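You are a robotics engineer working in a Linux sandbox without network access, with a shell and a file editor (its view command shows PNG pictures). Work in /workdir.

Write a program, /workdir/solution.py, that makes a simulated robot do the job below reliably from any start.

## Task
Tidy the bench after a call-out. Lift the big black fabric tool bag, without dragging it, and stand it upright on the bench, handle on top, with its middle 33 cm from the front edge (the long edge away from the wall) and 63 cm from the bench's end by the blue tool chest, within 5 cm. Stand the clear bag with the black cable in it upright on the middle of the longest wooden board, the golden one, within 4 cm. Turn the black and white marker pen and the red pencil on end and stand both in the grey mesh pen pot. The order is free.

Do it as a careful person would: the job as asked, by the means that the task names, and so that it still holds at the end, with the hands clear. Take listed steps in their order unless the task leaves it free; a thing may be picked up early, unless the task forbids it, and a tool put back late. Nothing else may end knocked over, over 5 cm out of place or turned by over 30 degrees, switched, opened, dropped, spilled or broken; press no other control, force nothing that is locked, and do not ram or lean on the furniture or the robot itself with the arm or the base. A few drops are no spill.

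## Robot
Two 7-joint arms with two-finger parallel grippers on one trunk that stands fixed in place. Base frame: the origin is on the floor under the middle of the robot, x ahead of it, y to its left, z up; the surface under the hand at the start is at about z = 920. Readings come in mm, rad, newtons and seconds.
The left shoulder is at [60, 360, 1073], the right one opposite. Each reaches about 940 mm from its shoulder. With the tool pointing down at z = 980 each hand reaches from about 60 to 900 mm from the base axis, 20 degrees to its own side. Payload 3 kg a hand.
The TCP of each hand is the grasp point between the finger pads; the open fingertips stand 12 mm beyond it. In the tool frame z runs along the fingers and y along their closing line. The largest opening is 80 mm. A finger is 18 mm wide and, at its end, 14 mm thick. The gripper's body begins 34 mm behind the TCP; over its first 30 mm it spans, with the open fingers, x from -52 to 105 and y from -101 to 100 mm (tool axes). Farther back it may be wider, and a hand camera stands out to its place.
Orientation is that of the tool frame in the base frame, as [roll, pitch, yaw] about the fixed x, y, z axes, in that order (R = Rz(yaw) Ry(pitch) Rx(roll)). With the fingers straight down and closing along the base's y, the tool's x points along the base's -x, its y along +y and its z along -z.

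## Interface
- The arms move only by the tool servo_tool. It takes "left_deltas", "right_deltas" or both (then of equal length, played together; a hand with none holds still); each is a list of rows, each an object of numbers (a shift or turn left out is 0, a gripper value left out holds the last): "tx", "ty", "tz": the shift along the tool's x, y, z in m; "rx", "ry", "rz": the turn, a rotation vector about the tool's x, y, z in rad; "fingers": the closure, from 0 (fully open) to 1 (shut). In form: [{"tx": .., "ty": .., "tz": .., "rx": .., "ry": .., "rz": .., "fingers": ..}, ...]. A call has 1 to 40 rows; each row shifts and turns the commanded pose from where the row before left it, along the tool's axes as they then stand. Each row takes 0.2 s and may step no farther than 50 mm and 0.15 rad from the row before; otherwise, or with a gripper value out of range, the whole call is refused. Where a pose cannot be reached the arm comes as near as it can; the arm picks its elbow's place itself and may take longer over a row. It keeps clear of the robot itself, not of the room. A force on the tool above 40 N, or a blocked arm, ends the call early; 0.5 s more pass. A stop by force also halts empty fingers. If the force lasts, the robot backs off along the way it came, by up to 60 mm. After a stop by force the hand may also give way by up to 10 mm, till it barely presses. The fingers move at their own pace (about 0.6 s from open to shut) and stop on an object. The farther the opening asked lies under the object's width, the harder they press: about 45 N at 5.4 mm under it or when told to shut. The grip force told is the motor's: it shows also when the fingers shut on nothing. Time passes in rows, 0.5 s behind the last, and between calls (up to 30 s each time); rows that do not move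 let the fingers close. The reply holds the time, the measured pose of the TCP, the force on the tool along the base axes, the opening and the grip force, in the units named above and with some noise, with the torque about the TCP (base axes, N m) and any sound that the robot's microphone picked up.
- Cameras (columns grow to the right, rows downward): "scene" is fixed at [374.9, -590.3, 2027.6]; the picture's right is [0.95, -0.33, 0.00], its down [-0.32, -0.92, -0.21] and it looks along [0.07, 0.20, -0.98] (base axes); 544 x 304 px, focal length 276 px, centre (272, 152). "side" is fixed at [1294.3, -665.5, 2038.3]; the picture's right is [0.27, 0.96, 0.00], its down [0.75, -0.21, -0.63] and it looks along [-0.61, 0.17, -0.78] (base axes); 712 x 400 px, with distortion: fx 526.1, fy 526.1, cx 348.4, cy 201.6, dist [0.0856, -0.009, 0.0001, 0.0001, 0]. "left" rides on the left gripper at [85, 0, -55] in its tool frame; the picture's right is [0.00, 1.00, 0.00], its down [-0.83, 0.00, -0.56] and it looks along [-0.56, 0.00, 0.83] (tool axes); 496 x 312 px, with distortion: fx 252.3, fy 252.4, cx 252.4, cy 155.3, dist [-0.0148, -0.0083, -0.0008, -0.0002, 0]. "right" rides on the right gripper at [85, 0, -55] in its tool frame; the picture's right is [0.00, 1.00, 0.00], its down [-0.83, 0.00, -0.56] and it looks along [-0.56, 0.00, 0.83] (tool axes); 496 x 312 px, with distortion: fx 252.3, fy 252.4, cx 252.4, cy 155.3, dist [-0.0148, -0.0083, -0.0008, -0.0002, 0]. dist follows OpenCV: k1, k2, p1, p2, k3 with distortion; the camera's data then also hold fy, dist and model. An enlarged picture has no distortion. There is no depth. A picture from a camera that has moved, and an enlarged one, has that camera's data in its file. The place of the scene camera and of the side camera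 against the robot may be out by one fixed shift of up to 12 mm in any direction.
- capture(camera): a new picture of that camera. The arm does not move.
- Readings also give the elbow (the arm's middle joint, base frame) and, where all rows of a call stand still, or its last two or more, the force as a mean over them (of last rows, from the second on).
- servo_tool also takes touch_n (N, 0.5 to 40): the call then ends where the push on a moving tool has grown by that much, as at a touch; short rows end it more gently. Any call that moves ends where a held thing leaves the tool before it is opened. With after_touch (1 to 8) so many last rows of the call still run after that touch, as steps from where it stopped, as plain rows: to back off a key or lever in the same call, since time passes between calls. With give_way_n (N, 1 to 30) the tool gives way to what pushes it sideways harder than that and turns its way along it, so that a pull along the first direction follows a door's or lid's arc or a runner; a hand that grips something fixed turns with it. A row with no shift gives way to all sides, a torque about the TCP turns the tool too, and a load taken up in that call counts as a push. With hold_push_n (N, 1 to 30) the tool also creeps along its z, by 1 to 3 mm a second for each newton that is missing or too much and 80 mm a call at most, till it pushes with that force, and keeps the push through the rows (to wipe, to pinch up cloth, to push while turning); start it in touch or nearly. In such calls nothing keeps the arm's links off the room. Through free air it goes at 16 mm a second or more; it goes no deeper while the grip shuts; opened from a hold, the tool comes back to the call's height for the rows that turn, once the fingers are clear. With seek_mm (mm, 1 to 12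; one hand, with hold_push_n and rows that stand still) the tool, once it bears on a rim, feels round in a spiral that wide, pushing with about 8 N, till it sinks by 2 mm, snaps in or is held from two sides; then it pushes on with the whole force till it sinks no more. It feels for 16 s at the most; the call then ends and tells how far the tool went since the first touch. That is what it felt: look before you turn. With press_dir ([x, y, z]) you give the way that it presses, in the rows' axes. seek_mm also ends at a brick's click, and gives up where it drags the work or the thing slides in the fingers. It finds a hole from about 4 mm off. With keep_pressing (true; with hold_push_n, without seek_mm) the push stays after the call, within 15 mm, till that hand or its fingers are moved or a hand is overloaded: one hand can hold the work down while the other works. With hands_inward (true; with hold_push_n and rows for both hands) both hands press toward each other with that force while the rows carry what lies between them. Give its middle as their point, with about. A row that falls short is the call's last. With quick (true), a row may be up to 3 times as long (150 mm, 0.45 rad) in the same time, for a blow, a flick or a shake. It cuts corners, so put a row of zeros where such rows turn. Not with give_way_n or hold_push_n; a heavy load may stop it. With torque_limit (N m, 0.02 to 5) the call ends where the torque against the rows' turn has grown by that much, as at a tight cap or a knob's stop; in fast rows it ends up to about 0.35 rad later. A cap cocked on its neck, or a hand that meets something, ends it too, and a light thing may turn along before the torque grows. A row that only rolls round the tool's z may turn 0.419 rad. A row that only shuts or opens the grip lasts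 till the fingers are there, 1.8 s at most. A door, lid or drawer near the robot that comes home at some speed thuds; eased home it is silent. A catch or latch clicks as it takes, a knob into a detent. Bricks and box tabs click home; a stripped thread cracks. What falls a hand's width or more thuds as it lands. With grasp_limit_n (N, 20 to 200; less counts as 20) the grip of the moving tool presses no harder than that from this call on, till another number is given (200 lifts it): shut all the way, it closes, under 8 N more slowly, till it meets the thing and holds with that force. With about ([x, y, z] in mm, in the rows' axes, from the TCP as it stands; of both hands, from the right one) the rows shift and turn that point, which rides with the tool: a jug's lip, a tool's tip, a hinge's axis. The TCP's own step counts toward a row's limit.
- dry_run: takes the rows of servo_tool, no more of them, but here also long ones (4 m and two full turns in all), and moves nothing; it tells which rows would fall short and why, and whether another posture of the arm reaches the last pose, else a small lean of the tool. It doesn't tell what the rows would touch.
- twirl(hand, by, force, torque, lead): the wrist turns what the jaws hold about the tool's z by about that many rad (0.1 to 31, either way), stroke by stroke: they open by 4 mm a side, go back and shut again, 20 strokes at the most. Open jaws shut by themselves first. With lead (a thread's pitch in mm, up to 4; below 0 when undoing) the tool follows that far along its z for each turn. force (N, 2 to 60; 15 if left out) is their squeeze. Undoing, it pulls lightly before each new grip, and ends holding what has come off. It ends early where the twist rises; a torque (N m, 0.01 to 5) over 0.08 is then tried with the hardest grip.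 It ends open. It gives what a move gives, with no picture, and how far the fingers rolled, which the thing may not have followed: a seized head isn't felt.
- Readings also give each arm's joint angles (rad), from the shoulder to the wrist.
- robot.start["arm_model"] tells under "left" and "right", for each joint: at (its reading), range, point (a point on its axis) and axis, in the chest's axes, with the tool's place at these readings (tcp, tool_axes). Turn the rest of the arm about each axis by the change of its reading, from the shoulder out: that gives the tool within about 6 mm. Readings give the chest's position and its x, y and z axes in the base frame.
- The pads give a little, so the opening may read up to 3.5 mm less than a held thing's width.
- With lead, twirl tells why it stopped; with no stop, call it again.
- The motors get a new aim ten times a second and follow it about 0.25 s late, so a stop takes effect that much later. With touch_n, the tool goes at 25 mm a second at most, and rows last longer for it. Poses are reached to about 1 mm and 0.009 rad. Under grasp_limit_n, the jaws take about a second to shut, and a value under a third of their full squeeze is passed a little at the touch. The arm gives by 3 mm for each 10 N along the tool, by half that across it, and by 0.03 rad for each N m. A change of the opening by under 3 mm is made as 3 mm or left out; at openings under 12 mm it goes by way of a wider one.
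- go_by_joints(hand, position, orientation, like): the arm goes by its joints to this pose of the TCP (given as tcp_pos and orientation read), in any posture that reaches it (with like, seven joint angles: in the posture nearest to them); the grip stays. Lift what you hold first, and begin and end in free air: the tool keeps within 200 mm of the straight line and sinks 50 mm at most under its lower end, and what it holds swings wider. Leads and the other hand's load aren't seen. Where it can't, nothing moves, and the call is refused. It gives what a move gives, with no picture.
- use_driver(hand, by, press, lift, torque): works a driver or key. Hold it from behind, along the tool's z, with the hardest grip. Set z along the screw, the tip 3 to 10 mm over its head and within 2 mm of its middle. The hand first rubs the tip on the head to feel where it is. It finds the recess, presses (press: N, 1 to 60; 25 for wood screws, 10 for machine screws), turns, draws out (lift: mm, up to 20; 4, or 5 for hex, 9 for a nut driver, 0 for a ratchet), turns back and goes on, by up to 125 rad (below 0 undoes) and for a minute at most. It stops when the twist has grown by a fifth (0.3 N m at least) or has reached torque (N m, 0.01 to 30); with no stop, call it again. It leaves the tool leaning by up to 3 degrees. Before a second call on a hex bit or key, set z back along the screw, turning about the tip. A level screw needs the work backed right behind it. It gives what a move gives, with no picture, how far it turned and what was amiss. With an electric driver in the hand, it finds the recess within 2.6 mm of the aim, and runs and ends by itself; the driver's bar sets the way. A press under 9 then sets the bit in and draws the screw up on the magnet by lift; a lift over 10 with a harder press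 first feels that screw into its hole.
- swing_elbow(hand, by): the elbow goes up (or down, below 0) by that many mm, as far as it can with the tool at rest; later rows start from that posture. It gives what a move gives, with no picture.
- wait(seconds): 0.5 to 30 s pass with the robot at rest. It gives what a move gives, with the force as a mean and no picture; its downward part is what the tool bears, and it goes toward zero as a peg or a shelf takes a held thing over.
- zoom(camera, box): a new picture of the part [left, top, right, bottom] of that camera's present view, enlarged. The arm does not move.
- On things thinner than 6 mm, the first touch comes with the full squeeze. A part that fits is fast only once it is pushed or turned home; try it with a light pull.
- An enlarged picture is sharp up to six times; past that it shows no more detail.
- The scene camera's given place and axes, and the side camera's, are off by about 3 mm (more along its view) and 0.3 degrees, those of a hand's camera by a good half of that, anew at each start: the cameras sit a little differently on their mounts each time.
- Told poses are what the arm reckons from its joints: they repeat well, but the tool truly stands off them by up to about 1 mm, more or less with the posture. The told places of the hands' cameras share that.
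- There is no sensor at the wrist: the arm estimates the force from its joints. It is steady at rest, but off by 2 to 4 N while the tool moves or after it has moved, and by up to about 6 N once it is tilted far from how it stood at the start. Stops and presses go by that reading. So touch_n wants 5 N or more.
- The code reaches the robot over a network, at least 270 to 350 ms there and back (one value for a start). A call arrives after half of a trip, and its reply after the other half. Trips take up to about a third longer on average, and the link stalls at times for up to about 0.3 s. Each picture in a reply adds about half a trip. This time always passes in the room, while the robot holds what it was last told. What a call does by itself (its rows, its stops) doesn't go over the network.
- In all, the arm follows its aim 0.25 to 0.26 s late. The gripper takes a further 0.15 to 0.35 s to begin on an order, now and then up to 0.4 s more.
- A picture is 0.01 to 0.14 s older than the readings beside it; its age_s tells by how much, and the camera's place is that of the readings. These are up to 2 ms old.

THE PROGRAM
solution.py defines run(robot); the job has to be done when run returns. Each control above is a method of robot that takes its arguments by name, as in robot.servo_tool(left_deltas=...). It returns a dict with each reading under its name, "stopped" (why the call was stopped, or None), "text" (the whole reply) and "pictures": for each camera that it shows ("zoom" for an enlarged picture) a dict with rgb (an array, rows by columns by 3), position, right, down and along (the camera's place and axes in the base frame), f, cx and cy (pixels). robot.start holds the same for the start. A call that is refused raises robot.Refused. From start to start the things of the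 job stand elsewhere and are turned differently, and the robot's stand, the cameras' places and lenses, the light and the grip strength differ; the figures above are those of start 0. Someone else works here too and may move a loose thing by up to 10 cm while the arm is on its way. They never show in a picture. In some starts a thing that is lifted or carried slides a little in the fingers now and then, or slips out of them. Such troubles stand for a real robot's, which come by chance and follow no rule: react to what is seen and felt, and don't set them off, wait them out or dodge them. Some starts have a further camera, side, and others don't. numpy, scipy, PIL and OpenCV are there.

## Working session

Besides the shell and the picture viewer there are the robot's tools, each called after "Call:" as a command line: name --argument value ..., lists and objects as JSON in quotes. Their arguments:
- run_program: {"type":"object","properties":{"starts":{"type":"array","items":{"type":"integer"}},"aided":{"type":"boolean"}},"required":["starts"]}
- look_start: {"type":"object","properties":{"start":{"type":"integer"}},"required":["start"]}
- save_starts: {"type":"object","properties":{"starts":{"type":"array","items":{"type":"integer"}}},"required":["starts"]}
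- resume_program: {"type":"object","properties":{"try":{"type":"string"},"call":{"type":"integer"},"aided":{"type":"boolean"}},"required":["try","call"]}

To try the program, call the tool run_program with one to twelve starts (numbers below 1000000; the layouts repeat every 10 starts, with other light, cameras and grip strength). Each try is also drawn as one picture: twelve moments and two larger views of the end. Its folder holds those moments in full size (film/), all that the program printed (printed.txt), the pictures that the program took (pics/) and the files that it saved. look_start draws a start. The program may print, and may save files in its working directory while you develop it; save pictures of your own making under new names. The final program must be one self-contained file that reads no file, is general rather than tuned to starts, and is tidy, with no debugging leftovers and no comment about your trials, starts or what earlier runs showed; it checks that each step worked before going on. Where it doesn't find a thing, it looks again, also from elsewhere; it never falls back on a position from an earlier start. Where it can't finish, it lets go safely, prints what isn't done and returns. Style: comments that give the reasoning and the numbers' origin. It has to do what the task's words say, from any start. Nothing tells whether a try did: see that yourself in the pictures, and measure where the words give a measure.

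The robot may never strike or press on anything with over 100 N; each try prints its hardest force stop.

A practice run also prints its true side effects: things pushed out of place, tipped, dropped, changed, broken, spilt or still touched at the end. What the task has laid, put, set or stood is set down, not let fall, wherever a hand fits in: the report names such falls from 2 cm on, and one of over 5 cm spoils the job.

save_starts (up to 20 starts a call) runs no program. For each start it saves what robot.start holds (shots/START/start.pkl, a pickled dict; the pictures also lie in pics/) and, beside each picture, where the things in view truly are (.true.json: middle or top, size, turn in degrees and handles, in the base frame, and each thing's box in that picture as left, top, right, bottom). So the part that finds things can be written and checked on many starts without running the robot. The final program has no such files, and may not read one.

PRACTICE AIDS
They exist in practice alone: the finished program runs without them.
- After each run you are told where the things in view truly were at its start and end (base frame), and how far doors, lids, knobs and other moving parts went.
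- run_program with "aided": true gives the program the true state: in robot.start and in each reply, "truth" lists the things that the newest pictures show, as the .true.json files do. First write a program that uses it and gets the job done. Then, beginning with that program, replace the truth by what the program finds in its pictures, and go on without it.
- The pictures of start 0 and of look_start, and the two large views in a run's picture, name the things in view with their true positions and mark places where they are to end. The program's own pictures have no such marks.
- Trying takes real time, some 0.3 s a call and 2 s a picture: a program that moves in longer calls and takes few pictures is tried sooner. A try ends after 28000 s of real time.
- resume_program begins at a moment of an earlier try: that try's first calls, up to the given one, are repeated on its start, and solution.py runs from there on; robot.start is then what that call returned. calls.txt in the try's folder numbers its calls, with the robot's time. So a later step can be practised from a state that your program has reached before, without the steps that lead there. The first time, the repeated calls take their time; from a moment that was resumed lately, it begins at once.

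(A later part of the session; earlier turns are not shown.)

```bash
cd /workdir; ls; wc -l src/*
```

```text
geo.py
lib0.py
mont.py
offline.py
pics
runs
shots
solution.py
src
start0
summ.py
t1.py
t2.py
t3.py
t4.py
t5.py
t6.py
t7.py
tile.py
v
    6 src/00_head.py
   24 src/05_measures.py
  108 src/10_geometry.py
   77 src/20_arm.py
  201 src/30_motion.py
  284 src/60_plans.py
  700 total
```

```bash
cd /workdir; cat src/00_head.py src/05_measures.py src/10_geometry.py src/20_arm.py
```

```text
from dataclasses import dataclass
from itertools import product

import cv2
import numpy as np
from scipy.spatial.transform import Rotation
HANDS = ("left", "right")
BENCH_Z = 920.0
POLE = np.array([-152.0, 0.0, 0.0])       # the camera pole between the arms, 50 mm thick
CAMERA_IN_TOOL = np.array([85.0, 0.0, -55.0])
CAMERA_SLANT = np.arctan2(0.56, 0.83)     # a hand's camera looks this far off the tool's z, towards -x
FULL_OPENING = 80.0
PAD_REACH, PAD_HALF_WIDTH = 12.0, 9.0     # a pad's far corners, from the TCP

# The task's figures.
BAG_FROM_FRONT, BAG_FROM_END = 330.0, 630.0

# The things' sizes, measured in pictures. A thing's frame lies under its middle, with x along it.
BAG_HALF = (135.0, 128.0)
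BAG_BODY_HEIGHT, BAG_HEIGHT = 215.0, 245.0
HANDLE = np.array([0.0, 56.0, 238.0])     # the middle of the handle's bar, which runs along x
HANDLE_THICKNESS = 11.0
BAG_PIVOT = np.array([0.0, -100.0, 0.0])  # on the bottom edge that is farthest from the handle
BAG_HANG = np.radians(18)                 # the handle is off the middle, so the bag hangs this aslant
BAG_WEIGHT = 25.0
POUCH_HALF, POUCH_HEIGHT = (52.0, 42.0), 200.0
POUCH_PINCH_HEIGHT = 179.0                # it is a wedge, 65 mm thick here and 76 mm thick 18 mm lower
BOARD_HALF, BOARD_HEIGHT = (150.0, 70.0), 18.0
POT_RADIUS, POT_HEIGHT, POT_FLOOR = 40.0, 98.0, 5.0
PENS = {"marker": (135.0, 9.0), "pencil": (172.0, 4.0)}     # length, radius
UP = np.array([0.0, 0.0, 1.0])


def unit(v):
    v = np.asarray(v, float)
    return v / np.linalg.norm(v, axis=-1, keepdims=True)


def heading(yaw):
    """The level unit vector that points along yaw."""
    return np.stack([np.cos(yaw), np.sin(yaw), np.zeros_like(yaw, float)], -1)


def bearing(v):
    return float(np.arctan2(v[1], v[0]))


def wrap(angle, period=2 * np.pi):
    return (angle + period / 2) % period - period / 2


def level(v):
    """The part of v that lies in the bench's plane."""
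    return np.asarray(v, float) * [1.0, 1.0, 0.0]


def gap(a, b):
    """The distance of two points as seen from above."""
    return float(np.linalg.norm(level(a) - level(b)))


def pose(position, z, x):
    """The 4 x 4 frame at position with this z axis, and an x axis as near to x as can be."""
    z = unit(z)
    x = unit(x - z * np.dot(z, x))
    frame = np.eye(4)
    frame[:3] = np.column_stack([x, np.cross(z, x), z, position])
    return frame


def upright(position, yaw):
    return pose(position, UP, heading(yaw))


def shifted(frame, by):
    frame = frame.copy()
    frame[..., :3, 3] += by
    return frame


def turned(frame, axis, angle, about):
    """The frame, turned about the line that runs along axis through the point about."""
    move = np.eye(4)
    move[:3, :3] = Rotation.from_rotvec(unit(axis) * angle).as_matrix()
    move[:3, 3] = about - move[:3, :3] @ about
    return move @ frame


def carried(frame, points):
    """Points given in frames (..., 4, 4), in the base frame: (..., number of points, 3)."""
    return np.asarray(points, float) @ np.swapaxes(frame[..., :3, :3], -1, -2) + frame[..., None, :3, 3]


def turn_between(a, b):
    """The rotation vector, in a's own axes, that takes frames a to frames b."""
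    change = np.swapaxes(a[..., :3, :3], -1, -2) @ b[..., :3, :3]
    return Rotation.from_matrix(change.reshape(-1, 3, 3)).as_rotvec().reshape(change.shape[:-1])


def between(a, b, step, turn):
    """Evenly spaced frames from a (left out) to b, at most step mm and turn rad apart."""
    spin, shift = turn_between(a, b), b[..., :3, 3] - a[..., :3, 3]
    count = int(np.ceil(max(np.linalg.norm(shift, axis=-1).max() / step,
                            np.linalg.norm(spin, axis=-1).max() / turn, 1e-6)))
    frames = []
    for share in np.arange(1, count + 1) / count:
        frame = shifted(a, shift * share)
        part = Rotation.from_rotvec(spin.reshape(-1, 3) * share).as_matrix()
        frame[..., :3, :3] = a[..., :3, :3] @ part.reshape(a[..., :3, :3].shape)
        frames.append(frame)
    return frames


@dataclass
class Block:
    """Room that something takes up: a prism that stands on the bench, with rounded corners."""
    middle: np.ndarray
    yaw: float
    half: tuple
    top: float
    rounding: float = 0.0

    def distance(self, points):
        offset = points - self.middle
        along = np.abs(offset @ heading(self.yaw)) - self.half[0]
        across = np.abs(offset @ heading(self.yaw + np.pi / 2)) - self.half[1]
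        aside = (np.hypot(np.maximum(along, 0), np.maximum(across, 0))
                 + np.minimum(np.maximum(along, across), 0) - self.rounding)
        above = points[..., 2] - self.top
        return np.hypot(np.maximum(aside, 0), np.maximum(above, 0)) + np.minimum(np.maximum(aside, above), 0)


def clearance(centres, radii, blocks):
    """The least room between balls (..., number, 3) and the blocks."""
    room = np.full(centres.shape[:-2], np.inf)
    for block in blocks:
        room = np.minimum(room, (block.distance(centres) - radii).min(-1))
    return room
def hand_balls(opening):
    """Balls (x, y, z, radius; tool frame) that cover the hand, as measured in its pictures."""
    balls = [(0, y, z, 22) for y in range(-81, 82, 27) for z in (-54, -78, -100)]   # palm
    balls += [(-36, 0, -62, 27), (93, 0, -66, 23), (55, 0, -85, 14)]               # box, camera, stalk
    balls += [(0, y, -128, 28) for y in (-65, 65)] + [(0, 0, z, 48) for z in (-140, -190, -245)]
    balls += [(0, side * (opening / 2 + 15), -22, 13) for side in (-1, 1)]          # fingers
    balls += [(0, side * (opening / 2 + 7), 2, 11) for side in (-1, 1)]
    return np.array(balls, float)


class Arm:
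    """One arm's kinematics from robot.start["arm_model"]; every method takes many postures at once."""

    LINK_RADII = np.array([70, 70, 68, 68, 68, 65, 62, 55, 55], float)
    LEAST_BEND = 0.62      # the arm is stretched straight at an elbow reading of 0.47 rad

    def __init__(self, model, chest):
        self.at = np.array(model["at"])
        self.low, self.high = np.array(model["range"]).T
        self.low[3] = self.LEAST_BEND - 0.05
        self.points = carried(chest, model["point"])
        self.axes = unit(model["axis"]) @ chest[:3, :3].T
        x, _, z = np.array(model["tool_axes"]) @ chest[:3, :3].T
        self.tool = pose(carried(chest, [model["tcp"]])[0], z, x)
        self.shoulder = self.points[0]
        self.skews = np.cross(np.eye(3), self.axes[:, None, :])
        # Seeds for the inverse: the start posture with the shoulder, upper arm and wrist turned about.
        random = np.random.default_rng(0)
        self.seeds = self.at + random.uniform(-1, 1, (8, 7)) * [1.0, 0.3, 1.3, 0.3, 1.3, 0.5, 0.0]
        self.seeds[:, 6] = (self.low[6] + self.high[6]) / 2 + np.resize([-1.7, 1.7], 8)

    def forward(self, q):
        """The joints' points and axes, and the tool's frame."""
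        spin, shift = np.tile(np.eye(3), (len(q), 1, 1)), np.zeros((len(q), 3))
        points, axes = np.empty((2, len(q), 7, 3))
        for joint, skew in enumerate(self.skews):
            points[:, joint] = spin @ self.points[joint] + shift
            axes[:, joint] = spin @ self.axes[joint]
            angle = (q[:, joint] - self.at[joint])[:, None, None]
            spin = spin @ (np.eye(3) + np.sin(angle) * skew + (1 - np.cos(angle)) * (skew @ skew))
            shift = points[:, joint] - spin @ self.points[joint]
        tool = np.tile(np.eye(4), (len(q), 1, 1))
        tool[:, :3] = spin @ self.tool[:3]
        tool[:, :3, 3] += shift
        return points, axes, tool

    def solve(self, q, goals, rounds, centring=0.0):
        """Damped least squares from q towards the goal frames: the postures, and which got there."""
        scale = 300.0       # mm of shift that weigh as much as one rad of turn
        for done in range(rounds + 1):
            points, axes, tool = self.forward(q)
            spin = (tool[:, :3, :3] @ turn_between(tool, goals)[..., None])[..., 0]
            error = np.hstack([(goals - tool)[:, :3, 3] / scale, spin])
            if done == rounds:
                return q, np.linalg.norm(error, axis=1) < 0.006
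            jacobian = np.concatenate([np.cross(axes, tool[:, None, :3, 3] - points) / scale, axes], 2)
            off_centre = (2 * q - self.low - self.high) / (self.high - self.low)
            drift = -centring * off_centre ** 3 * (done < rounds - 4)
            missing = error - np.einsum("nji,nj->ni", jacobian, drift)
            square = np.swapaxes(jacobian, 1, 2) @ jacobian + 1e-3 * np.eye(6)
            step = drift + (jacobian @ np.linalg.solve(square, missing[..., None]))[..., 0]
            step /= np.maximum(np.abs(step).max(1, keepdims=True) / 0.5, 1)
            q = np.clip(q + step, self.low, self.high)

    def slack(self, q):
        """How far the joint that is nearest to its stop can still turn."""
        return np.minimum(q - self.low, self.high - q).min(-1)

    def links(self, q):
        """The centres of balls (LINK_RADII) that cover the arm from shoulder to wrist, and the tool's frame."""
        points, axes, tool = self.forward(q)
        shoulder, upper, elbow, wrist = (points[:, joint] for joint in (1, 2, 3, 4))
        forearm = wrist - elbow
        centres = [shoulder, (shoulder + upper) / 2, elbow + 40 * axes[:, 3], elbow - 40 * axes[:, 3],
                   elbow + forearm * 0.35, elbow + forearm * 0.7, wrist,
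                   wrist + 65 * axes[:, 5], wrist - 65 * axes[:, 5]]
        return np.stack(centres, 1), tool
```

```bash
cd /workdir; cat src/30_motion.py src/60_plans.py
```

```text
class Trouble(Exception):
    """A step did not go as planned; the message says what was seen or felt."""


@dataclass
class Plan:
    hand: str
    frames: np.ndarray      # the tool's key frames, in their order
    first: np.ndarray       # the postures at the first and the last of them
    last: np.ndarray
    merit: float            # 1 with ample room and joint travel, less for all that is tight or costly
    detail: object = None


class Body:
    """Plans and makes the arms' moves, and takes the pictures."""

    def __init__(self, robot):
        self.robot = robot
        self.readings = robot.start
        x, _, z = np.array(robot.start["chest axes"])
        chest = pose(robot.start["chest position"], z, x)
        self.arms = {hand: Arm(robot.start["arm_model"][hand], chest) for hand in HANDS}
        self.load = {hand: np.empty((0, 4)) for hand in HANDS}     # balls round what a hand holds

    def frame(self, hand):
        frame = np.eye(4)
        frame[:3, :3] = Rotation.from_euler("xyz", self.readings[f"{hand}_orientation"]).as_matrix()
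        frame[:3, 3] = self.readings[f"{hand}_tcp_pos"]
        return frame

    def posture(self, hand):
        return np.array(self.readings[f"{hand}_joint angles"], float)

    def opening(self, hand):
        return self.readings[f"{hand}_width"]

    def force(self, hand):
        return np.array(self.readings[f"{hand}_force"], float)

    # ---- planning

    def room(self, hand, q, blocks, balls):
        """The least room (mm) that the arm and these balls on its tool have at the postures q."""
        arm = self.arms[hand]
        links, tool = arm.links(q)
        on_tool = carried(tool, balls[:, :3])
        centres = np.concatenate([links[:, 2:], on_tool], 1)
        radii = np.concatenate([Arm.LINK_RADII[2:], balls[:, 3]])
        # The links keep a hand's width above the bench, for the low clutter that is not modelled.
        room = np.minimum(clearance(centres, radii, blocks),
                          (links[:, 2:, 2] - Arm.LINK_RADII[2:]).min(1) - BENCH_Z - 60)
        columns = [Block(level(each.shoulder), 0.0, (0, 0), each.shoulder[2] + 40, 85) for each in self.arms.values()]
        room = np.minimum(room, clearance(centres, radii, columns + [Block(POLE, 0.0, (0, 0), 3000, 30)]))
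        own = np.linalg.norm(on_tool[:, :, None] - links[:, None, :4], axis=-1)
        room = np.minimum(room, (own - balls[:, 3, None] - Arm.LINK_RADII[:4]).min((1, 2)))
        other = HANDS[1 - HANDS.index(hand)]
        other_links, other_tool = self.arms[other].links(self.posture(other)[None])
        # Two big balls are enough for the idle hand.
        idle = np.vstack([other_links[0], carried(other_tool[0], [(0, 0, -60), (0, 0, -200)])])
        idle_radii = np.append(Arm.LINK_RADII, [125, 80])
        apart = np.linalg.norm(centres[:, :, None] - idle, axis=-1) - radii[:, None] - idle_radii
        return np.minimum(room, apart.min((1, 2)) - 20)

    def plans(self, hand, options, blocks, opening, good=0.75):
        """Plans, best first, for options of (cost, key frames, detail).

        Each option is tried from several postures and followed the way the servo would, with the least
        joint motion. Cheap options come first, and the search ends once a plan has the merit good.
        """
        if not options:
            return []
        arm, balls = self.arms[hand], hand_balls(opening)
        options = sorted(options, key=lambda option: option[0])
        keys = np.array([option[1] for option in options], float)
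        usable = np.linalg.norm(keys[..., :3, 3] - arm.shoulder, axis=-1).max(1) < 945
        usable &= clearance(carried(keys, balls[:, :3]), balls[:, 3], blocks).min(1) > 3
        usable = np.flatnonzero(usable)
        seeds = np.vstack([self.posture(hand), arm.seeds])
        found = []
        for begin in range(0, len(usable), 48):
            index = np.repeat(usable[begin:begin + 48], len(seeds))
            if found and found[0].merit > min(good, 0.9 - options[index[0]][0]):
                break
            q, alive = arm.solve(np.resize(seeds, (len(index), 7)), keys[index, 0], 30, centring=0.2)
            path = [keys[usable[begin:begin + 48], 0]]
            for key in np.swapaxes(keys[usable[begin:begin + 48], 1:], 0, 1):
                path += between(path[-1], key, 45, 0.25)
            first, ease, which = q.copy(), np.ones(len(q)), np.arange(len(q))
            for frames in path:
                which, q = which[alive], q[alive]
                if not len(which):
                    break
                before = q
                q, alive = arm.solve(q, frames[which // len(seeds)], 3)
                room, slack = self.room(hand, q, blocks, balls), arm.slack(q)
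                alive &= (room > 3) & (slack > 0.04) & (np.abs(q - before).max(1) < 0.6)
                ease[which] = np.minimum(ease[which], np.minimum(room / 25, slack / 0.3))
            for at, last in zip(which[alive[:len(which)]], q[alive[:len(which)]]):
                cost, frames, detail = options[index[at]]
                effort = 0.015 * np.linalg.norm(first[at] - self.posture(hand))
                found.append(Plan(hand, np.array(frames), first[at], last, ease[at] - cost - effort, detail))
            found.sort(key=lambda plan: -plan.merit)
        return found

    def route(self, hand, start, goal, blocks):
        """Postures from start to goal, joined by straight lines in joint space, or None."""
        arm = self.arms[hand]
        balls = np.vstack([hand_balls(FULL_OPENING), self.load[hand]])
        # Away from its ends a way keeps 45 mm of room; near them it needs only the room that they have.
        ends = self.room(hand, np.array([start, goal]), blocks, balls) - 2

        def clear(stops):
            q = np.vstack([np.linspace(a, b, int(np.abs(b - a).max() / 0.05) + 2) for a, b in zip(stops, stops[1:])])
            needed = np.minimum(ends[0] + 40 * np.abs(q - start).max(1) ** 2,
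                                ends[1] + 40 * np.abs(q - goal).max(1) ** 2)
            return np.all(self.room(hand, q, blocks, balls) >= np.minimum(needed, 45))

        if clear([start, goal]):
            return [goal]
        for rise in (80, 160, 260):
            raised = shifted(arm.forward(np.array([start, goal]))[2], rise * UP)
            high = arm.solve(np.array([start, goal]), raised, 12)[0]
            for stops in ([high[0], goal], [high[1], goal], [high[0], high[1], goal]):
                if clear([start] + stops):
                    return stops
        random = np.random.default_rng(0)
        vias = np.clip((start + goal) / 2 + random.normal(0, 0.6, (300, 7)), arm.low + 0.1, arm.high - 0.1)
        vias = vias[self.room(hand, vias, blocks, balls) > 80]
        for via in sorted(vias, key=lambda q: np.linalg.norm(q - start) + np.linalg.norm(q - goal))[:60]:
            if clear([start, via, goal]):
                return [via, goal]
        return None

    # ---- moving

    def call(self, control, **arguments):
        """Runs a control that moves, keeps its readings and returns why it stopped early, if it did."""
        try:
            self.readings = getattr(self.robot, control)(**arguments)
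        except self.robot.Refused as refusal:
            raise Trouble(f"{control} was refused: {refusal}") from None
        return self.readings["stopped"]

    def travel(self, hand, goal, blocks):
        """Goes to a posture through free air."""
        stops = self.route(hand, self.posture(hand), goal, blocks)
        if stops is None:
            raise Trouble(f"the {hand} arm has no clear way")
        for stop in stops:
            # Short legs keep the robot's own way close to the line that was checked.
            legs = int(np.abs(stop - self.posture(hand)).max() / 1.3) + 1
            for q in np.linspace(self.posture(hand), stop, legs + 1)[1:]:
                frame = self.arms[hand].forward(q[None])[2][0]
                stopped = self.call("go_by_joints", hand=hand, position=frame[:3, 3].tolist(), like=q.tolist(),
                                    orientation=Rotation.from_matrix(frame[:3, :3]).as_euler("xyz").tolist())
                if stopped:
                    raise Trouble(stopped)

    def begin(self, plans, blocks):
        """Goes to the start of the best of these plans that there is a way to, and returns that plan."""
        for plan in plans[:12]:
            if self.route(plan.hand, self.posture(plan.hand), plan.first, blocks) is not None:
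                self.travel(plan.hand, plan.first, blocks)
                return plan
        raise Trouble("no clear way to begin on")

    def feel(self, hand, frames, step=25.0, turn=0.1, **options):
        """Moves along straight lines through the frames, in rows of step mm; returns why it stopped early."""
        path = [self.frame(hand)]
        for frame in frames:
            path += between(path[-1], frame, step, turn)
        rows = []
        for a, b in zip(path, path[1:]):
            shift = a[:3, :3].T @ (b - a)[:3, 3] / 1000
            rows.append(dict(zip(("tx", "ty", "tz", "rx", "ry", "rz"), [*shift.tolist(), *turn_between(a, b).tolist()])))
        for begin in range(0, len(rows), 40):
            stopped = self.call("servo_tool", **{f"{hand}_deltas": rows[begin:begin + 40]}, **options)
            if stopped:
                return stopped
        return None

    def glide(self, hand, frames, step=25.0, turn=0.1, **options):
        """Like feel, for a move that has to get to its end."""
        stopped = self.feel(hand, frames, step, turn, **options)
        if stopped:
            raise Trouble(stopped)
        missed = np.linalg.norm((self.frame(hand) - frames[-1])[:3, 3])
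        if missed > 12 or np.linalg.norm(turn_between(self.frame(hand), frames[-1])) > 0.1:
            raise Trouble(f"the {hand} arm fell short by {missed:.0f} mm")

    def grip(self, hand, opening, **options):
        """Drives the fingers to this opening, or on to what is between them; returns the opening then."""
        closure = float(np.clip(1 - opening / FULL_OPENING, 0, 1))
        self.call("servo_tool", **{f"{hand}_deltas": [{"fingers": closure}]}, **options)
        return self.opening(hand)

    def weigh(self, hand):
        """The weight that the hand bears (N), read at rest."""
        self.call("wait", seconds=0.6)
        return -self.force(hand)[2]
@dataclass
class Place:
    """Where a thing is: the point under its middle, and the way that its x axis points."""
    foot: np.ndarray
    yaw: float = 0.0
    score: float = 1.0

    @property
    def frame(self):
        return upright(self.foot, self.yaw)


@dataclass
class Bench:
    corner: np.ndarray      # where the front edge meets the end by the tool chest
    inward: np.ndarray      # from the front edge towards the wall
    along: np.ndarray       # from that end along the bench

    def point(self, from_front, from_end):
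        return self.corner + from_front * self.inward + from_end * self.along

    def depth(self, points):
        return (points - self.corner) @ self.inward


class Layout:
    """What is known of the bench and the things on it."""

    def __init__(self):
        self.bench = None
        self.places = {}        # bag, pouch, board, pot, and the pens that lie on the bench
        self.potted = {}        # the pens that stand in the pot: (foot, top)

    def blocks(self, without=(), floor=-20.0):
        """The room that is taken. The bench counts as floor mm high: more to keep over unknown clutter."""
        blocks = [Block(np.zeros(3), 0.0, (5000, 5000), BENCH_Z + floor)]
        if self.bench:
            # Bottles and tins stand along the wall, the tallest 280 mm high.
            blocks.append(Block(self.bench.point(1750, 0), bearing(self.bench.inward), (1000, 3000), BENCH_Z + 290))
        for name, place in self.places.items():
            if name not in without:
                blocks += self.blocks_of(name, place)
        return blocks

    def blocks_of(self, name, place):
        foot, yaw, z = place.foot, place.yaw, place.foot[2]
        if name == "bag":
            # It narrows towards the top.
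            return [Block(foot, yaw, BAG_HALF, z + 130), Block(foot, yaw, (125, 105), z + BAG_BODY_HEIGHT),
                    Block(foot, yaw, (90, 65), z + BAG_HEIGHT)]
        if name == "pouch":
            return [Block(foot, yaw, POUCH_HALF, z + POUCH_HEIGHT)]
        if name == "board":
            return [Block(foot, yaw, BOARD_HALF, z + BOARD_HEIGHT)]
        if name == "pot":
            blocks = [Block(foot, 0.0, (0, 0), z + POT_HEIGHT, POT_RADIUS)]
            for low, top in self.potted.values():
                blocks += [Block(point, 0.0, (0, 0), point[2] + 3, 10) for point in np.linspace(low, top, 8)[5:]]
            return blocks
        length, radius = PENS[name]
        return [Block(foot, yaw, (length / 2, radius), z + 2 * radius)]


def box_points(half, heights):
    """Points at most 30 mm apart all over a footprint, at each of these heights."""
    xs, ys = (np.linspace(-size, size, int(size / 15) + 2) for size in half)
    return np.array(list(product(xs, ys, heights)))


def swept_room(frames, points, blocks):
    """The least room that points of a carried thing have while its frame goes through these frames."""
    path = [frames[0]]
    for frame in frames[1:]:
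        path += between(path[-1], frame, 20, 0.15)
    return float(clearance(carried(np.array(path), points), 0.0, blocks).min())


def best_of_hands(body, options, blocks, opening):
    return sorted((plan for hand in HANDS for plan in body.plans(hand, options(hand), blocks, opening)),
                  key=lambda plan: -plan.merit)


BAG_CLEARANCE = 32.0        # the lowest edge is carried this high: over the boards, and no higher
BAG_OPENING = 42.0          # room for the handle, with the inner finger clear of the zip


def bag_path(place, goal, grasp, detour):
    """The tool's key frames for taking the bag from its place to the goal, given the grasp in the bag's frame.

    Lifted straight up, the bag would swing under its handle and scrape its far edge over the bench.
    So it is first tipped on that edge till it hangs true, and is set down the same way.
    """
    tipping = [turned(np.eye(4), [1, 0, 0], BAG_HANG * share, BAG_PIVOT) for share in (0, 0.5, 1)]
    hanging = shifted(tipping[-1], BAG_CLEARANCE * UP)
    midway = upright((place.foot + goal.foot) / 2 + detour, (place.yaw + goal.yaw) / 2)
    bag = ([place.frame @ tip for tip in tipping] + [frame @ hanging for frame in (place.frame, midway, goal.frame)]
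           + [goal.frame @ tip for tip in tipping[::-1]])
    tool = [frame @ grasp for frame in bag]
    hover = shifted(tool[0], -110 * tool[0][:3, 2])
    away = shifted(tool[-1], -70 * tool[-1][:3, 2])
    return [hover] + tool + [away], bag


def bag_plans(body, layout):
    place, bench = layout.places["bag"], layout.bench
    others = layout.blocks(without=["bag"], floor=-100)
    tall = [block for block in others if block.top > BENCH_Z + BAG_CLEARANCE]
    flat = [block for name in ("board", *PENS) if name in layout.places
            for block in layout.blocks_of(name, layout.places[name])]
    outline = np.vstack([box_points(BAG_HALF, [0]), box_points((125, 105), [130])])
    begins_with = min(swept_room([place.frame], outline, tall), 25)
    square = place.yaw + wrap(bearing(bench.inward) - place.yaw, np.pi / 2)
    carries = []
    # The bag is set square to the bench, for the pale board lies 30 mm behind it there.
    # It may stand a little forward of the goal, and be turned by quarters, where that is needed.
    for quarters, forward, swerve in product((0, 1, -1, 2, -2), (5, 20), (0, 70)):
        goal = Place(bench.point(BAG_FROM_FRONT - forward, BAG_FROM_END), square + quarters * np.pi / 2)
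        detour = -swerve * bench.inward
        room = swept_room(bag_path(place, goal, np.eye(4), detour)[1], outline, tall)
        footing = float(clearance(carried(goal.frame, box_points(BAG_HALF, [0])), 15.0, flat))
        if room > min(begins_with - 3, 8) and footing > -10:
            cost = 0.15 * abs(quarters) + forward / 150 + swerve / 700 + max(begins_with - room, 0) / 40
            carries.append((cost, goal, detour))
    options = []
    # The bar is six-sided and leans outward; a hand that leans with it bears on two flats.
    for roll, pitch, side in product((18, 6, -6), (0, 15, -15, 30, -30), (1, -1)):
        grasp = pose(HANDLE - 1.0 * UP, -UP, np.array([side, 0.0, 0.0]))
        grasp = turned(turned(grasp, [0, 1, 0], np.radians(pitch), HANDLE), [1, 0, 0], -np.radians(roll), HANDLE)
        for cost, goal, detour in carries:
            options.append((cost + (18 - roll) / 120 + abs(pitch) / 200,
                            bag_path(place, goal, grasp, detour)[0], (goal, grasp, detour)))
    blocks = layout.blocks(without=["bag"], floor=150)
    return best_of_hands(body, lambda hand: options, blocks, BAG_OPENING)


POUCH_CLEARANCE = 30.0      # above the bench, and so 12 mm above the board


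def pouch_path(place, goal, grasp, detour):
    """The tool's key frames for taking the pouch from its place to the goal, given the grasp in its frame."""
    height = BENCH_Z + POUCH_CLEARANCE + detour[2]
    midway = upright((place.foot + goal.foot) / 2 + detour, (place.yaw + goal.yaw) / 2)
    pouch = [place.frame] + [shifted(frame, (height - frame[2, 3]) * UP)
                             for frame in (place.frame, midway, goal.frame)] + [goal.frame]
    tool = [frame @ grasp for frame in pouch]
    # The last look is taken from above, along the pouch's width.
    out = heading(place.yaw) * np.sign(grasp[0, 0])
    hover = pose(place.foot + (POUCH_HEIGHT + 85) * UP + 45 * out, -UP - 0.2 * out, out)
    near = shifted(tool[0], -35 / abs(grasp[2, 2]) * tool[0][:3, 2])
    away = shifted(tool[-1], -90 * tool[-1][:3, 2])
    return [hover, near] + tool + [away], pouch


def pouch_grasp(lean, side):
    """A grasp across the pouch's thickness; with lean > 0 the hand leans over to its camera's side.

    On a wedge only the pads' lowest points bear, and the pouch can swing about them: so they
    are put right above its middle.
    """
    pinch = POUCH_PINCH_HEIGHT * UP
    grasp = pose(pinch + PAD_REACH * UP - [side * np.sign(lean) * PAD_HALF_WIDTH, 0, 0], -UP, np.array([side, 0.0, 0.0]))
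    return turned(grasp, [0, side, 0], lean, pinch)


def pouch_plans(body, layout):
    place, board = layout.places["pouch"], layout.places["board"]
    tall = [block for block in layout.blocks(without=["pouch", "board"]) if block.top > BENCH_Z + POUCH_CLEARANCE]
    outline = box_points(POUCH_HALF, [0, 120])
    begins_with = min(swept_room([place.frame], outline, tall), 30)
    aside = np.cross(UP, unit(level(board.foot - place.foot) + 1e-6))
    detours = [(0.0, np.zeros(3)), (0.08, 70 * aside), (0.08, -70 * aside), (0.15, 140 * aside), (0.15, -140 * aside),
               (0.35, (POT_HEIGHT - 5) * UP)]

    def options(hand):
        found = []
        homeward = unit(level(body.arms[hand].shoulder - board.foot))
        for short, turn in product((0, 15), np.radians(np.arange(-160, 161, 20))):
            goal = Place(board.foot + BOARD_HEIGHT * UP + short * homeward, place.yaw + turn)
            for way_cost, detour in detours:
                midway = (place.foot + goal.foot) / 2 + detour
                room = swept_room(pouch_path(place, goal, pouch_grasp(0.0, 1), detour)[1], outline, tall)
                if room > min(begins_with - 3, 20) and layout.bench.depth(midway) > 70:
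                    break
            else:
                continue
            for lean, side in product((0, 15, 25, 35, 42, -15, -25), (1, -1)):
                grasp = pouch_grasp(np.radians(lean), side)
                cost = way_cost + short / 100 + abs(turn) / 30 + (lean / 70) ** 2 + 0.05 * (lean < 0)
                found.append((cost, pouch_path(place, goal, grasp, detour)[0], (goal, grasp, detour)))
        return found

    return best_of_hands(body, options, layout.blocks(without=["pouch"], floor=120), FULL_OPENING)


PEN_OPENING = {"marker": 44.0, "pencil": 34.0}
PEN_OVERHANG = {"marker": 21.0, "pencil": 28.0}     # beyond the pads; the fingers then stay above the pot's rim
PEN_LEAN = np.radians(10)                           # a pen is stood leaning away from the hand


def pen_grasp(name, slant, roll):
    """A grasp near the pen's -x end, in the frame of the lying pen, with the pads' corners 1 mm off the bench.

    The hand leans over that end by slant, so that it comes to the pot from above once the pen is on end.
    """
    length, radius = PENS[name]
    axis = np.array([PEN_OVERHANG[name] - length / 2, 0.0, radius])
    grasp = pose(axis, np.array([np.sin(slant), 0, -np.cos(slant)]), np.array([1.0, 0, 0]))
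    # A rolled hand has one finger lower than the other.
    dip = (PEN_OPENING[name] / 2 + 14) * abs(np.sin(roll))
    rise = PAD_REACH * np.cos(slant) + PAD_HALF_WIDTH * np.sin(slant) + (1.0 + dip - radius) / np.cos(roll)
    return turned(shifted(grasp, rise * UP), [1, 0, 0], roll, axis)


def pen_pick_path(place, grasp):
    tool = place.frame @ grasp
    return [shifted(tool, 150 * UP), tool, shifted(tool, 150 * UP)]


def pen_stand_path(name, pot, grasp, yaw, spot):
    """The tool's key frames for standing the held pen in the pot with its foot at spot, leaning towards yaw."""
    length, radius = PENS[name]
    ahead = heading(yaw)
    down = -UP * np.cos(PEN_LEAN) - ahead * np.sin(PEN_LEAN)
    foot = pot.foot + POT_FLOOR * UP + spot
    # The pen is spun about its axis so that the fingers close level, whatever the roll of the grasp was.
    sideways = np.cross(-ahead, down)
    spin = np.arctan2(grasp[2, 1], grasp[1, 1]) if grasp[1, 1] > 0 else np.arctan2(-grasp[2, 1], -grasp[1, 1])
    pen = turned(pose(foot, np.cross(down, unit(sideways)), down), down, -spin, foot)
    tool = pen @ shifted(grasp, [-length / 2, 0, -radius])
    above = shifted(tool, (POT_HEIGHT + 45) * UP)
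    look = pose(pot.foot + (POT_HEIGHT + length + 75) * UP - 45 * ahead, -UP, -ahead)
    away = shifted(tool, -60 * tool[:3, 2])
    return [look, above, tool, away, shifted(away, 110 * UP)]


def pen_spot(name, layout, yaw):
    """Where in the pot the pen's foot goes, and the room that the pen has on its way down there."""
    ahead, radius = heading(yaw), PENS[name][1]
    lean = (POT_HEIGHT - POT_FLOOR) * np.tan(PEN_LEAN)
    spots = np.array([(x, y, 0.0) for x, y in product(np.arange(-24, 25, 3.0), repeat=2)])
    # It comes straight down, so it takes up a strip from its foot to where it will pass the rim.
    strips = spots[:, None] + np.linspace(0, lean, 4)[:, None] * ahead
    room = (POT_RADIUS - 3 - radius - np.linalg.norm(strips, axis=-1)).min(1)
    for other, (low, top) in layout.potted.items():
        shadow = level(np.linspace(low, top, 20) - layout.places["pot"].foot)
        apart = np.linalg.norm(strips[:, :, None] - shadow, axis=-1).min((1, 2))
        room = np.minimum(room, apart - radius - PENS[other][1] + 4)
    return spots[np.argmax(room)], room.max()


def pen_stand_plans(body, layout, name, hand, grasp):
    options = []
    for yaw in np.radians(np.arange(0, 360, 15)):
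        spot, room = pen_spot(name, layout, yaw)
        options.append((max(14 - room, 0) / 30, pen_stand_path(name, layout.places["pot"], grasp, yaw, spot), (yaw, spot)))
    # The pot's own block is lowered a little: the fingers are meant to come within 5 mm of its rim.
    pot = layout.blocks_of("pot", layout.places["pot"])
    for block in pot:
        block.top -= 18
    return body.plans(hand, options, layout.blocks(without=[name, "pot"], floor=50) + pot, PEN_OPENING[name])


def pen_plans(body, layout, name):
    """Plans for picking up a pen, each with a grasp that also lets that hand stand it in the pot."""
    lying = layout.places[name]
    options = []
    for end, slant, roll in product((0, 1), (35, 22), (0, 10, -10) if name == "marker" else (0,)):
        place = Place(lying.foot, lying.yaw + end * np.pi)
        grasp = pen_grasp(name, np.radians(slant), np.radians(roll))
        options.append(((35 - slant) / 70 + abs(roll) / 35, pen_pick_path(place, grasp), (end, grasp)))
    plans = []
    for hand in HANDS:
        stands = {}
        for plan in body.plans(hand, options, layout.blocks(without=[name], floor=-22), PEN_OPENING[name]):
            grasp = plan.detail[1]
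            if grasp.tobytes() not in stands:
                if len(stands) >= 2 and any(stands.values()):
                    continue
                stands[grasp.tobytes()] = pen_stand_plans(body, layout, name, hand, grasp)
            merits = [stand.merit - 0.03 * np.linalg.norm(stand.first - plan.last) for stand in stands[grasp.tobytes()]]
            if merits:
                plan.merit -= max(0.9 - max(merits), 0)
                plans.append(plan)
    return sorted(plans, key=lambda plan: -plan.merit)
```

```bash
cd /workdir; cat geo.py offline.py t7.py lib0.py tile.py
```

```text
import numpy as np, cv2, pickle, json
def project(p, X):
    X=np.asarray(X,float); d=X-np.asarray(p['position'])
    z=d@np.asarray(p['along']); x=d@np.asarray(p['right'])/z; y=d@np.asarray(p['down'])/z
    if p.get('dist') is not None:
        k1,k2,p1,p2,k3=p['dist']; r2=np.minimum(x*x+y*y,2.0); g=1+k1*r2+k2*r2*r2+k3*r2**3
        x,y=x*g+2*p1*x*y+p2*(r2+2*x*x), y*g+p1*(r2+2*y*y)+2*p2*x*y
    u=p['f']*x+p['cx']; v=p.get('fy',p['f'])*y+p['cy']
    u=np.where(z>0,u,-1e5)
    return np.stack([u,v],-1)
def ortho(p,origin,ex,ey,nx,ny,res,z,off=0.0):
    i,j=np.meshgrid(np.arange(nx),np.arange(ny))
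    X=np.asarray(origin)[None,None,:2]+res*(i[...,None]*np.asarray(ex)[:2]+j[...,None]*np.asarray(ey)[:2])
    X=np.concatenate([X,np.full(X.shape[:2]+(1,),z)],-1)
    uv=(project(p,X)-off).astype(np.float32)
    return cv2.remap(p['rgb'],uv[...,0],uv[...,1],cv2.INTER_LINEAR)
def load(s):
    d=pickle.load(open(f'/workdir/shots/{s}/start.pkl','rb'))
    T={}
    for c in d['pictures']:
        for t in json.load(open(f'/workdir/shots/{s}/pics/000_{c}.true.json'))['things']: T[t['name']]=t
    return d,T
def benchframe(T):
    b=T['bench wing top']; a=np.radians(b['yaw']+90)
    ex=np.array([np.cos(a),np.sin(a)]); ey=np.array([-ex[1],ex[0]])
    return np.array(b['top'][:2]),ex,ey
def plane(p,o,ex,ey,nx,ny,res,off=0.0):
    i,j=np.meshgrid(np.arange(nx),np.arange(ny))
    X=np.asarray(o,float)+res*(i[...,None]*np.asarray(ex)+j[...,None]*np.asarray(ey))
    uv=(project(p,X)-off).astype(np.float32)
    return cv2.remap(p['rgb'],uv[...,0],uv[...,1],cv2.INTER_CUBIC)
def loadpic(f):
    p=json.load(open(f[:-4]+'.json')); p['rgb']=cv2.imread(f)[...,::-1].copy(); return p
def frame(t):
    a=np.radians(t['yaw']); return np.array(t['centre'][:2]+[920.]),np.array([np.cos(a),np.sin(a),0]),np.array([-np.sin(a),np.cos(a),0])
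def gam(a,g=0.55): return (255*(a/255.)**g).astype(np.uint8)
def grid(im,x0,y0,res,step=20,flip=False):
    im=im.copy(); h,w=im.shape[:2]
    for v in range(-400,401,step):
        u=int(round((v-x0)/res))
        if 0<=u<w:
            cv2.line(im,(u,0),(u,6),(0,255,0),1)
            if v%(2*step)==0: cv2.putText(im,str(v),(u-10,18),0,0.35,(0,255,0),1)
        r=int(round((y0-v)/res))
        if 0<=r<h:
            cv2.line(im,(0,r),(6,r),(0,255,0),1)
            if v%(2*step)==0: cv2.putText(im,str(v),(8,r+4),0,0.35,(0,255,0),1)
        for v2 in range(-400,401,step):
            r=int(round((y0-v2)/res))
            if 0<=u<w and 0<=r<h: im[r,u]=(0,255,255)
    return im
import pickle,time,glob,sys
from geo import load,benchframe
exec(''.join(open(f).read()+'\n\n' for f in sorted(glob.glob('/workdir/src/*.py'))))
NAMES={'packed tool bag':'bag','bagged cable':'pouch','oak sign board':'board','pen pot':'pot','marker pen':'marker','pencil':'pencil'}
class Fake:
    class Refused(Exception): pass
    def __init__(s,d): s.start=dict(d)
def true_layout(T):
    L=Layout(); c,ex,ey=benchframe(T)
    L.bench=Bench(np.append(c-485*ex+630*ey,920.),np.append(ex,0),-np.append(ey,0))
    for k,n in NAMES.items(): L.places[n]=Place(np.array(T[k]['centre'][:2]+[920.]),np.radians(T[k]['yaw']))
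    return L
def parked(b):
    for h,sg in zip(HANDS,(1,-1)):
        a=b.arms[h]; q,ok=a.solve(b.posture(h)[None],pose([170,sg*640,1400],-UP,-heading(sg*1.0))[None],40,0.2)
        b.readings[h+'_joint angles']=q[0]
from offline import *
for s in range(10):
    d,T=load(s); b=Body(Fake(d)); L=true_layout(T); parked(b)
    t=time.time(); P=bag_plans(b,L); p=P[0]; g,gr,de=p.detail
    print(s,'bag',p.hand,round(p.merit,2),'turn',round(np.degrees(g.yaw-L.places['bag'].yaw)),'z',gr[:3,2].round(2),de,round(time.time()-t,1),end=' | ')
    L.places['bag']=g
    t=time.time(); P=pouch_plans(b,L)
    if P:
        p=P[0]; g,gr,de=p.detail
        print('pouch',p.hand,round(p.merit,2),'turn',round(np.degrees(g.yaw-L.places['pouch'].yaw)),'z',gr[:3,2].round(2),'short',round(gap(g.foot,L.places['board'].foot)),de.round(),round(time.time()-t,1),end=' | ')
        L.places['pouch']=g
    else: print('NO POUCH',end=' ')
    for n in PENS:
        t=time.time(); P=pen_plans(b,L,n)
        if P: p=P[0]; print(n,p.hand,round(p.merit,2),p.detail[0],p.detail[1][:3,2].round(2),round(time.time()-t,1),end=' | ')
        else: print('NO',n,end=' ')
        del L.places[n]
    print()
import numpy as np, cv2, pickle, time
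from scipy.spatial.transform import Rotation as Rot
UP=np.array([0,0,1.])
def unit(v): v=np.asarray(v,float); return v/np.linalg.norm(v)
def rot(axis,a): return Rot.from_rotvec(unit(axis)*a).as_matrix()
def tool(z,x):
    z=unit(z); x=unit(np.asarray(x,float)-z*(z@np.asarray(x,float))); return np.column_stack([x,np.cross(z,x),z])
def lookpose(cam,target,down):
    al=unit(np.asarray(target,float)-cam); dn=unit(np.asarray(down,float)-al*(al@np.asarray(down,float)))
    s,c=0.5615,0.8275
    x=-s*al-c*dn; z=c*al-s*dn
    R=tool(z,x); return np.asarray(cam,float)-R@np.array([85,0,-55.]),R
class Bot:
    def __init__(s,robot): s.r=robot; s.st=robot.start; s.n=0
    def pose(s,h): return np.array(s.st[h+'_tcp_pos']),Rot.from_euler('xyz',s.st[h+'_orientation']).as_matrix()
    def take(s,rep):
        if h_ok(rep): s.st=rep
        return rep
    def rows(s,p0,R0,p1,R1,step,turn):
        w=Rot.from_matrix(R0.T@R1).as_rotvec(); n=int(max(1,np.ceil(np.linalg.norm(p1-p0)/step),np.ceil(np.linalg.norm(w)/turn)))
        rows=[]; R=R0; dR=Rot.from_rotvec(w/n).as_matrix()
        for i in range(n):
            t=R.T@(p1-p0)/n/1000; rows.append(dict(tx=t[0],ty=t[1],tz=t[2],rx=w[0]/n,ry=w[1]/n,rz=w[2]/n)); R=R@dR
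        return rows
    def move(s,h,p,R=None,step=40,turn=0.12,fingers=None,**kw):
        p0,R0=s.pose(h); R=R0 if R is None else R
        rows=s.rows(p0,R0,np.asarray(p,float),R,step,turn)
        if fingers is not None: rows[0]['fingers']=fingers
        for i in range(0,len(rows),40):
            rep=s.take(s.r.servo_tool(**{h+'_deltas':rows[i:i+40]},**kw))
            if rep['stopped']: print('STOP',rep['stopped']); break
        e=s.pose(h)[0]-p
        print('move',h,np.round(p),'err',np.round(e,1),'rot',round(np.linalg.norm(Rot.from_matrix(s.pose(h)[1].T@R).as_rotvec()),3),'F',s.st[h+'_force'],'T',s.st[h+'_wrist_torque'],'w',s.st[h+'_width'],'t',s.st['t'],list(rep.get('pictures',{})))
        return rep
    def grip(s,h,f,**kw):
        rep=s.take(s.r.servo_tool(**{h+'_deltas':[dict(fingers=f)]},**kw)); print('grip',f,s.st[h+'_width'],s.st[h+'_gripper_force'],s.st[h+'_force'],s.st['t']); return rep
    def joints(s,h,p,R,like=None):
        kw={} if like is None else dict(like=list(like))
        rep=s.take(s.r.go_by_joints(hand=h,position=[float(v) for v in p],orientation=[float(v) for v in Rot.from_matrix(R).as_euler('xyz')],**kw))
        print('joints',h,np.round(p),np.round(s.pose(h)[0]-p,1),rep['stopped'],s.st[h+'_joint angles'],s.st['t']); return rep
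def h_ok(rep): return 'left_tcp_pos' in rep
def truth(rep): 
    t=rep['truth']; t=t['things'] if isinstance(t,dict) else t
    return {k['name']:k for k in t}
import sys,cv2,numpy as np
out,cols,w=sys.argv[1],int(sys.argv[2]),int(sys.argv[3]); ims=[]
for f in sys.argv[4:]:
    a=cv2.imread(f); a=cv2.resize(a,(w,int(a.shape[0]*w/a.shape[1])),interpolation=cv2.INTER_AREA if w<a.shape[1] else cv2.INTER_CUBIC)
    cv2.putText(a,f.split('/')[-1][:-4],(3,12),0,0.45,(0,255,0),1); ims.append(a)
h=max(a.shape[0] for a in ims); rows=-(-len(ims)//cols); W=np.zeros((rows*h,cols*w,3),np.uint8)
for i,a in enumerate(ims): W[i//cols*h:i//cols*h+a.shape[0],i%cols*w:(i%cols+1)*w]=a
cv2.imwrite(out,W)
```

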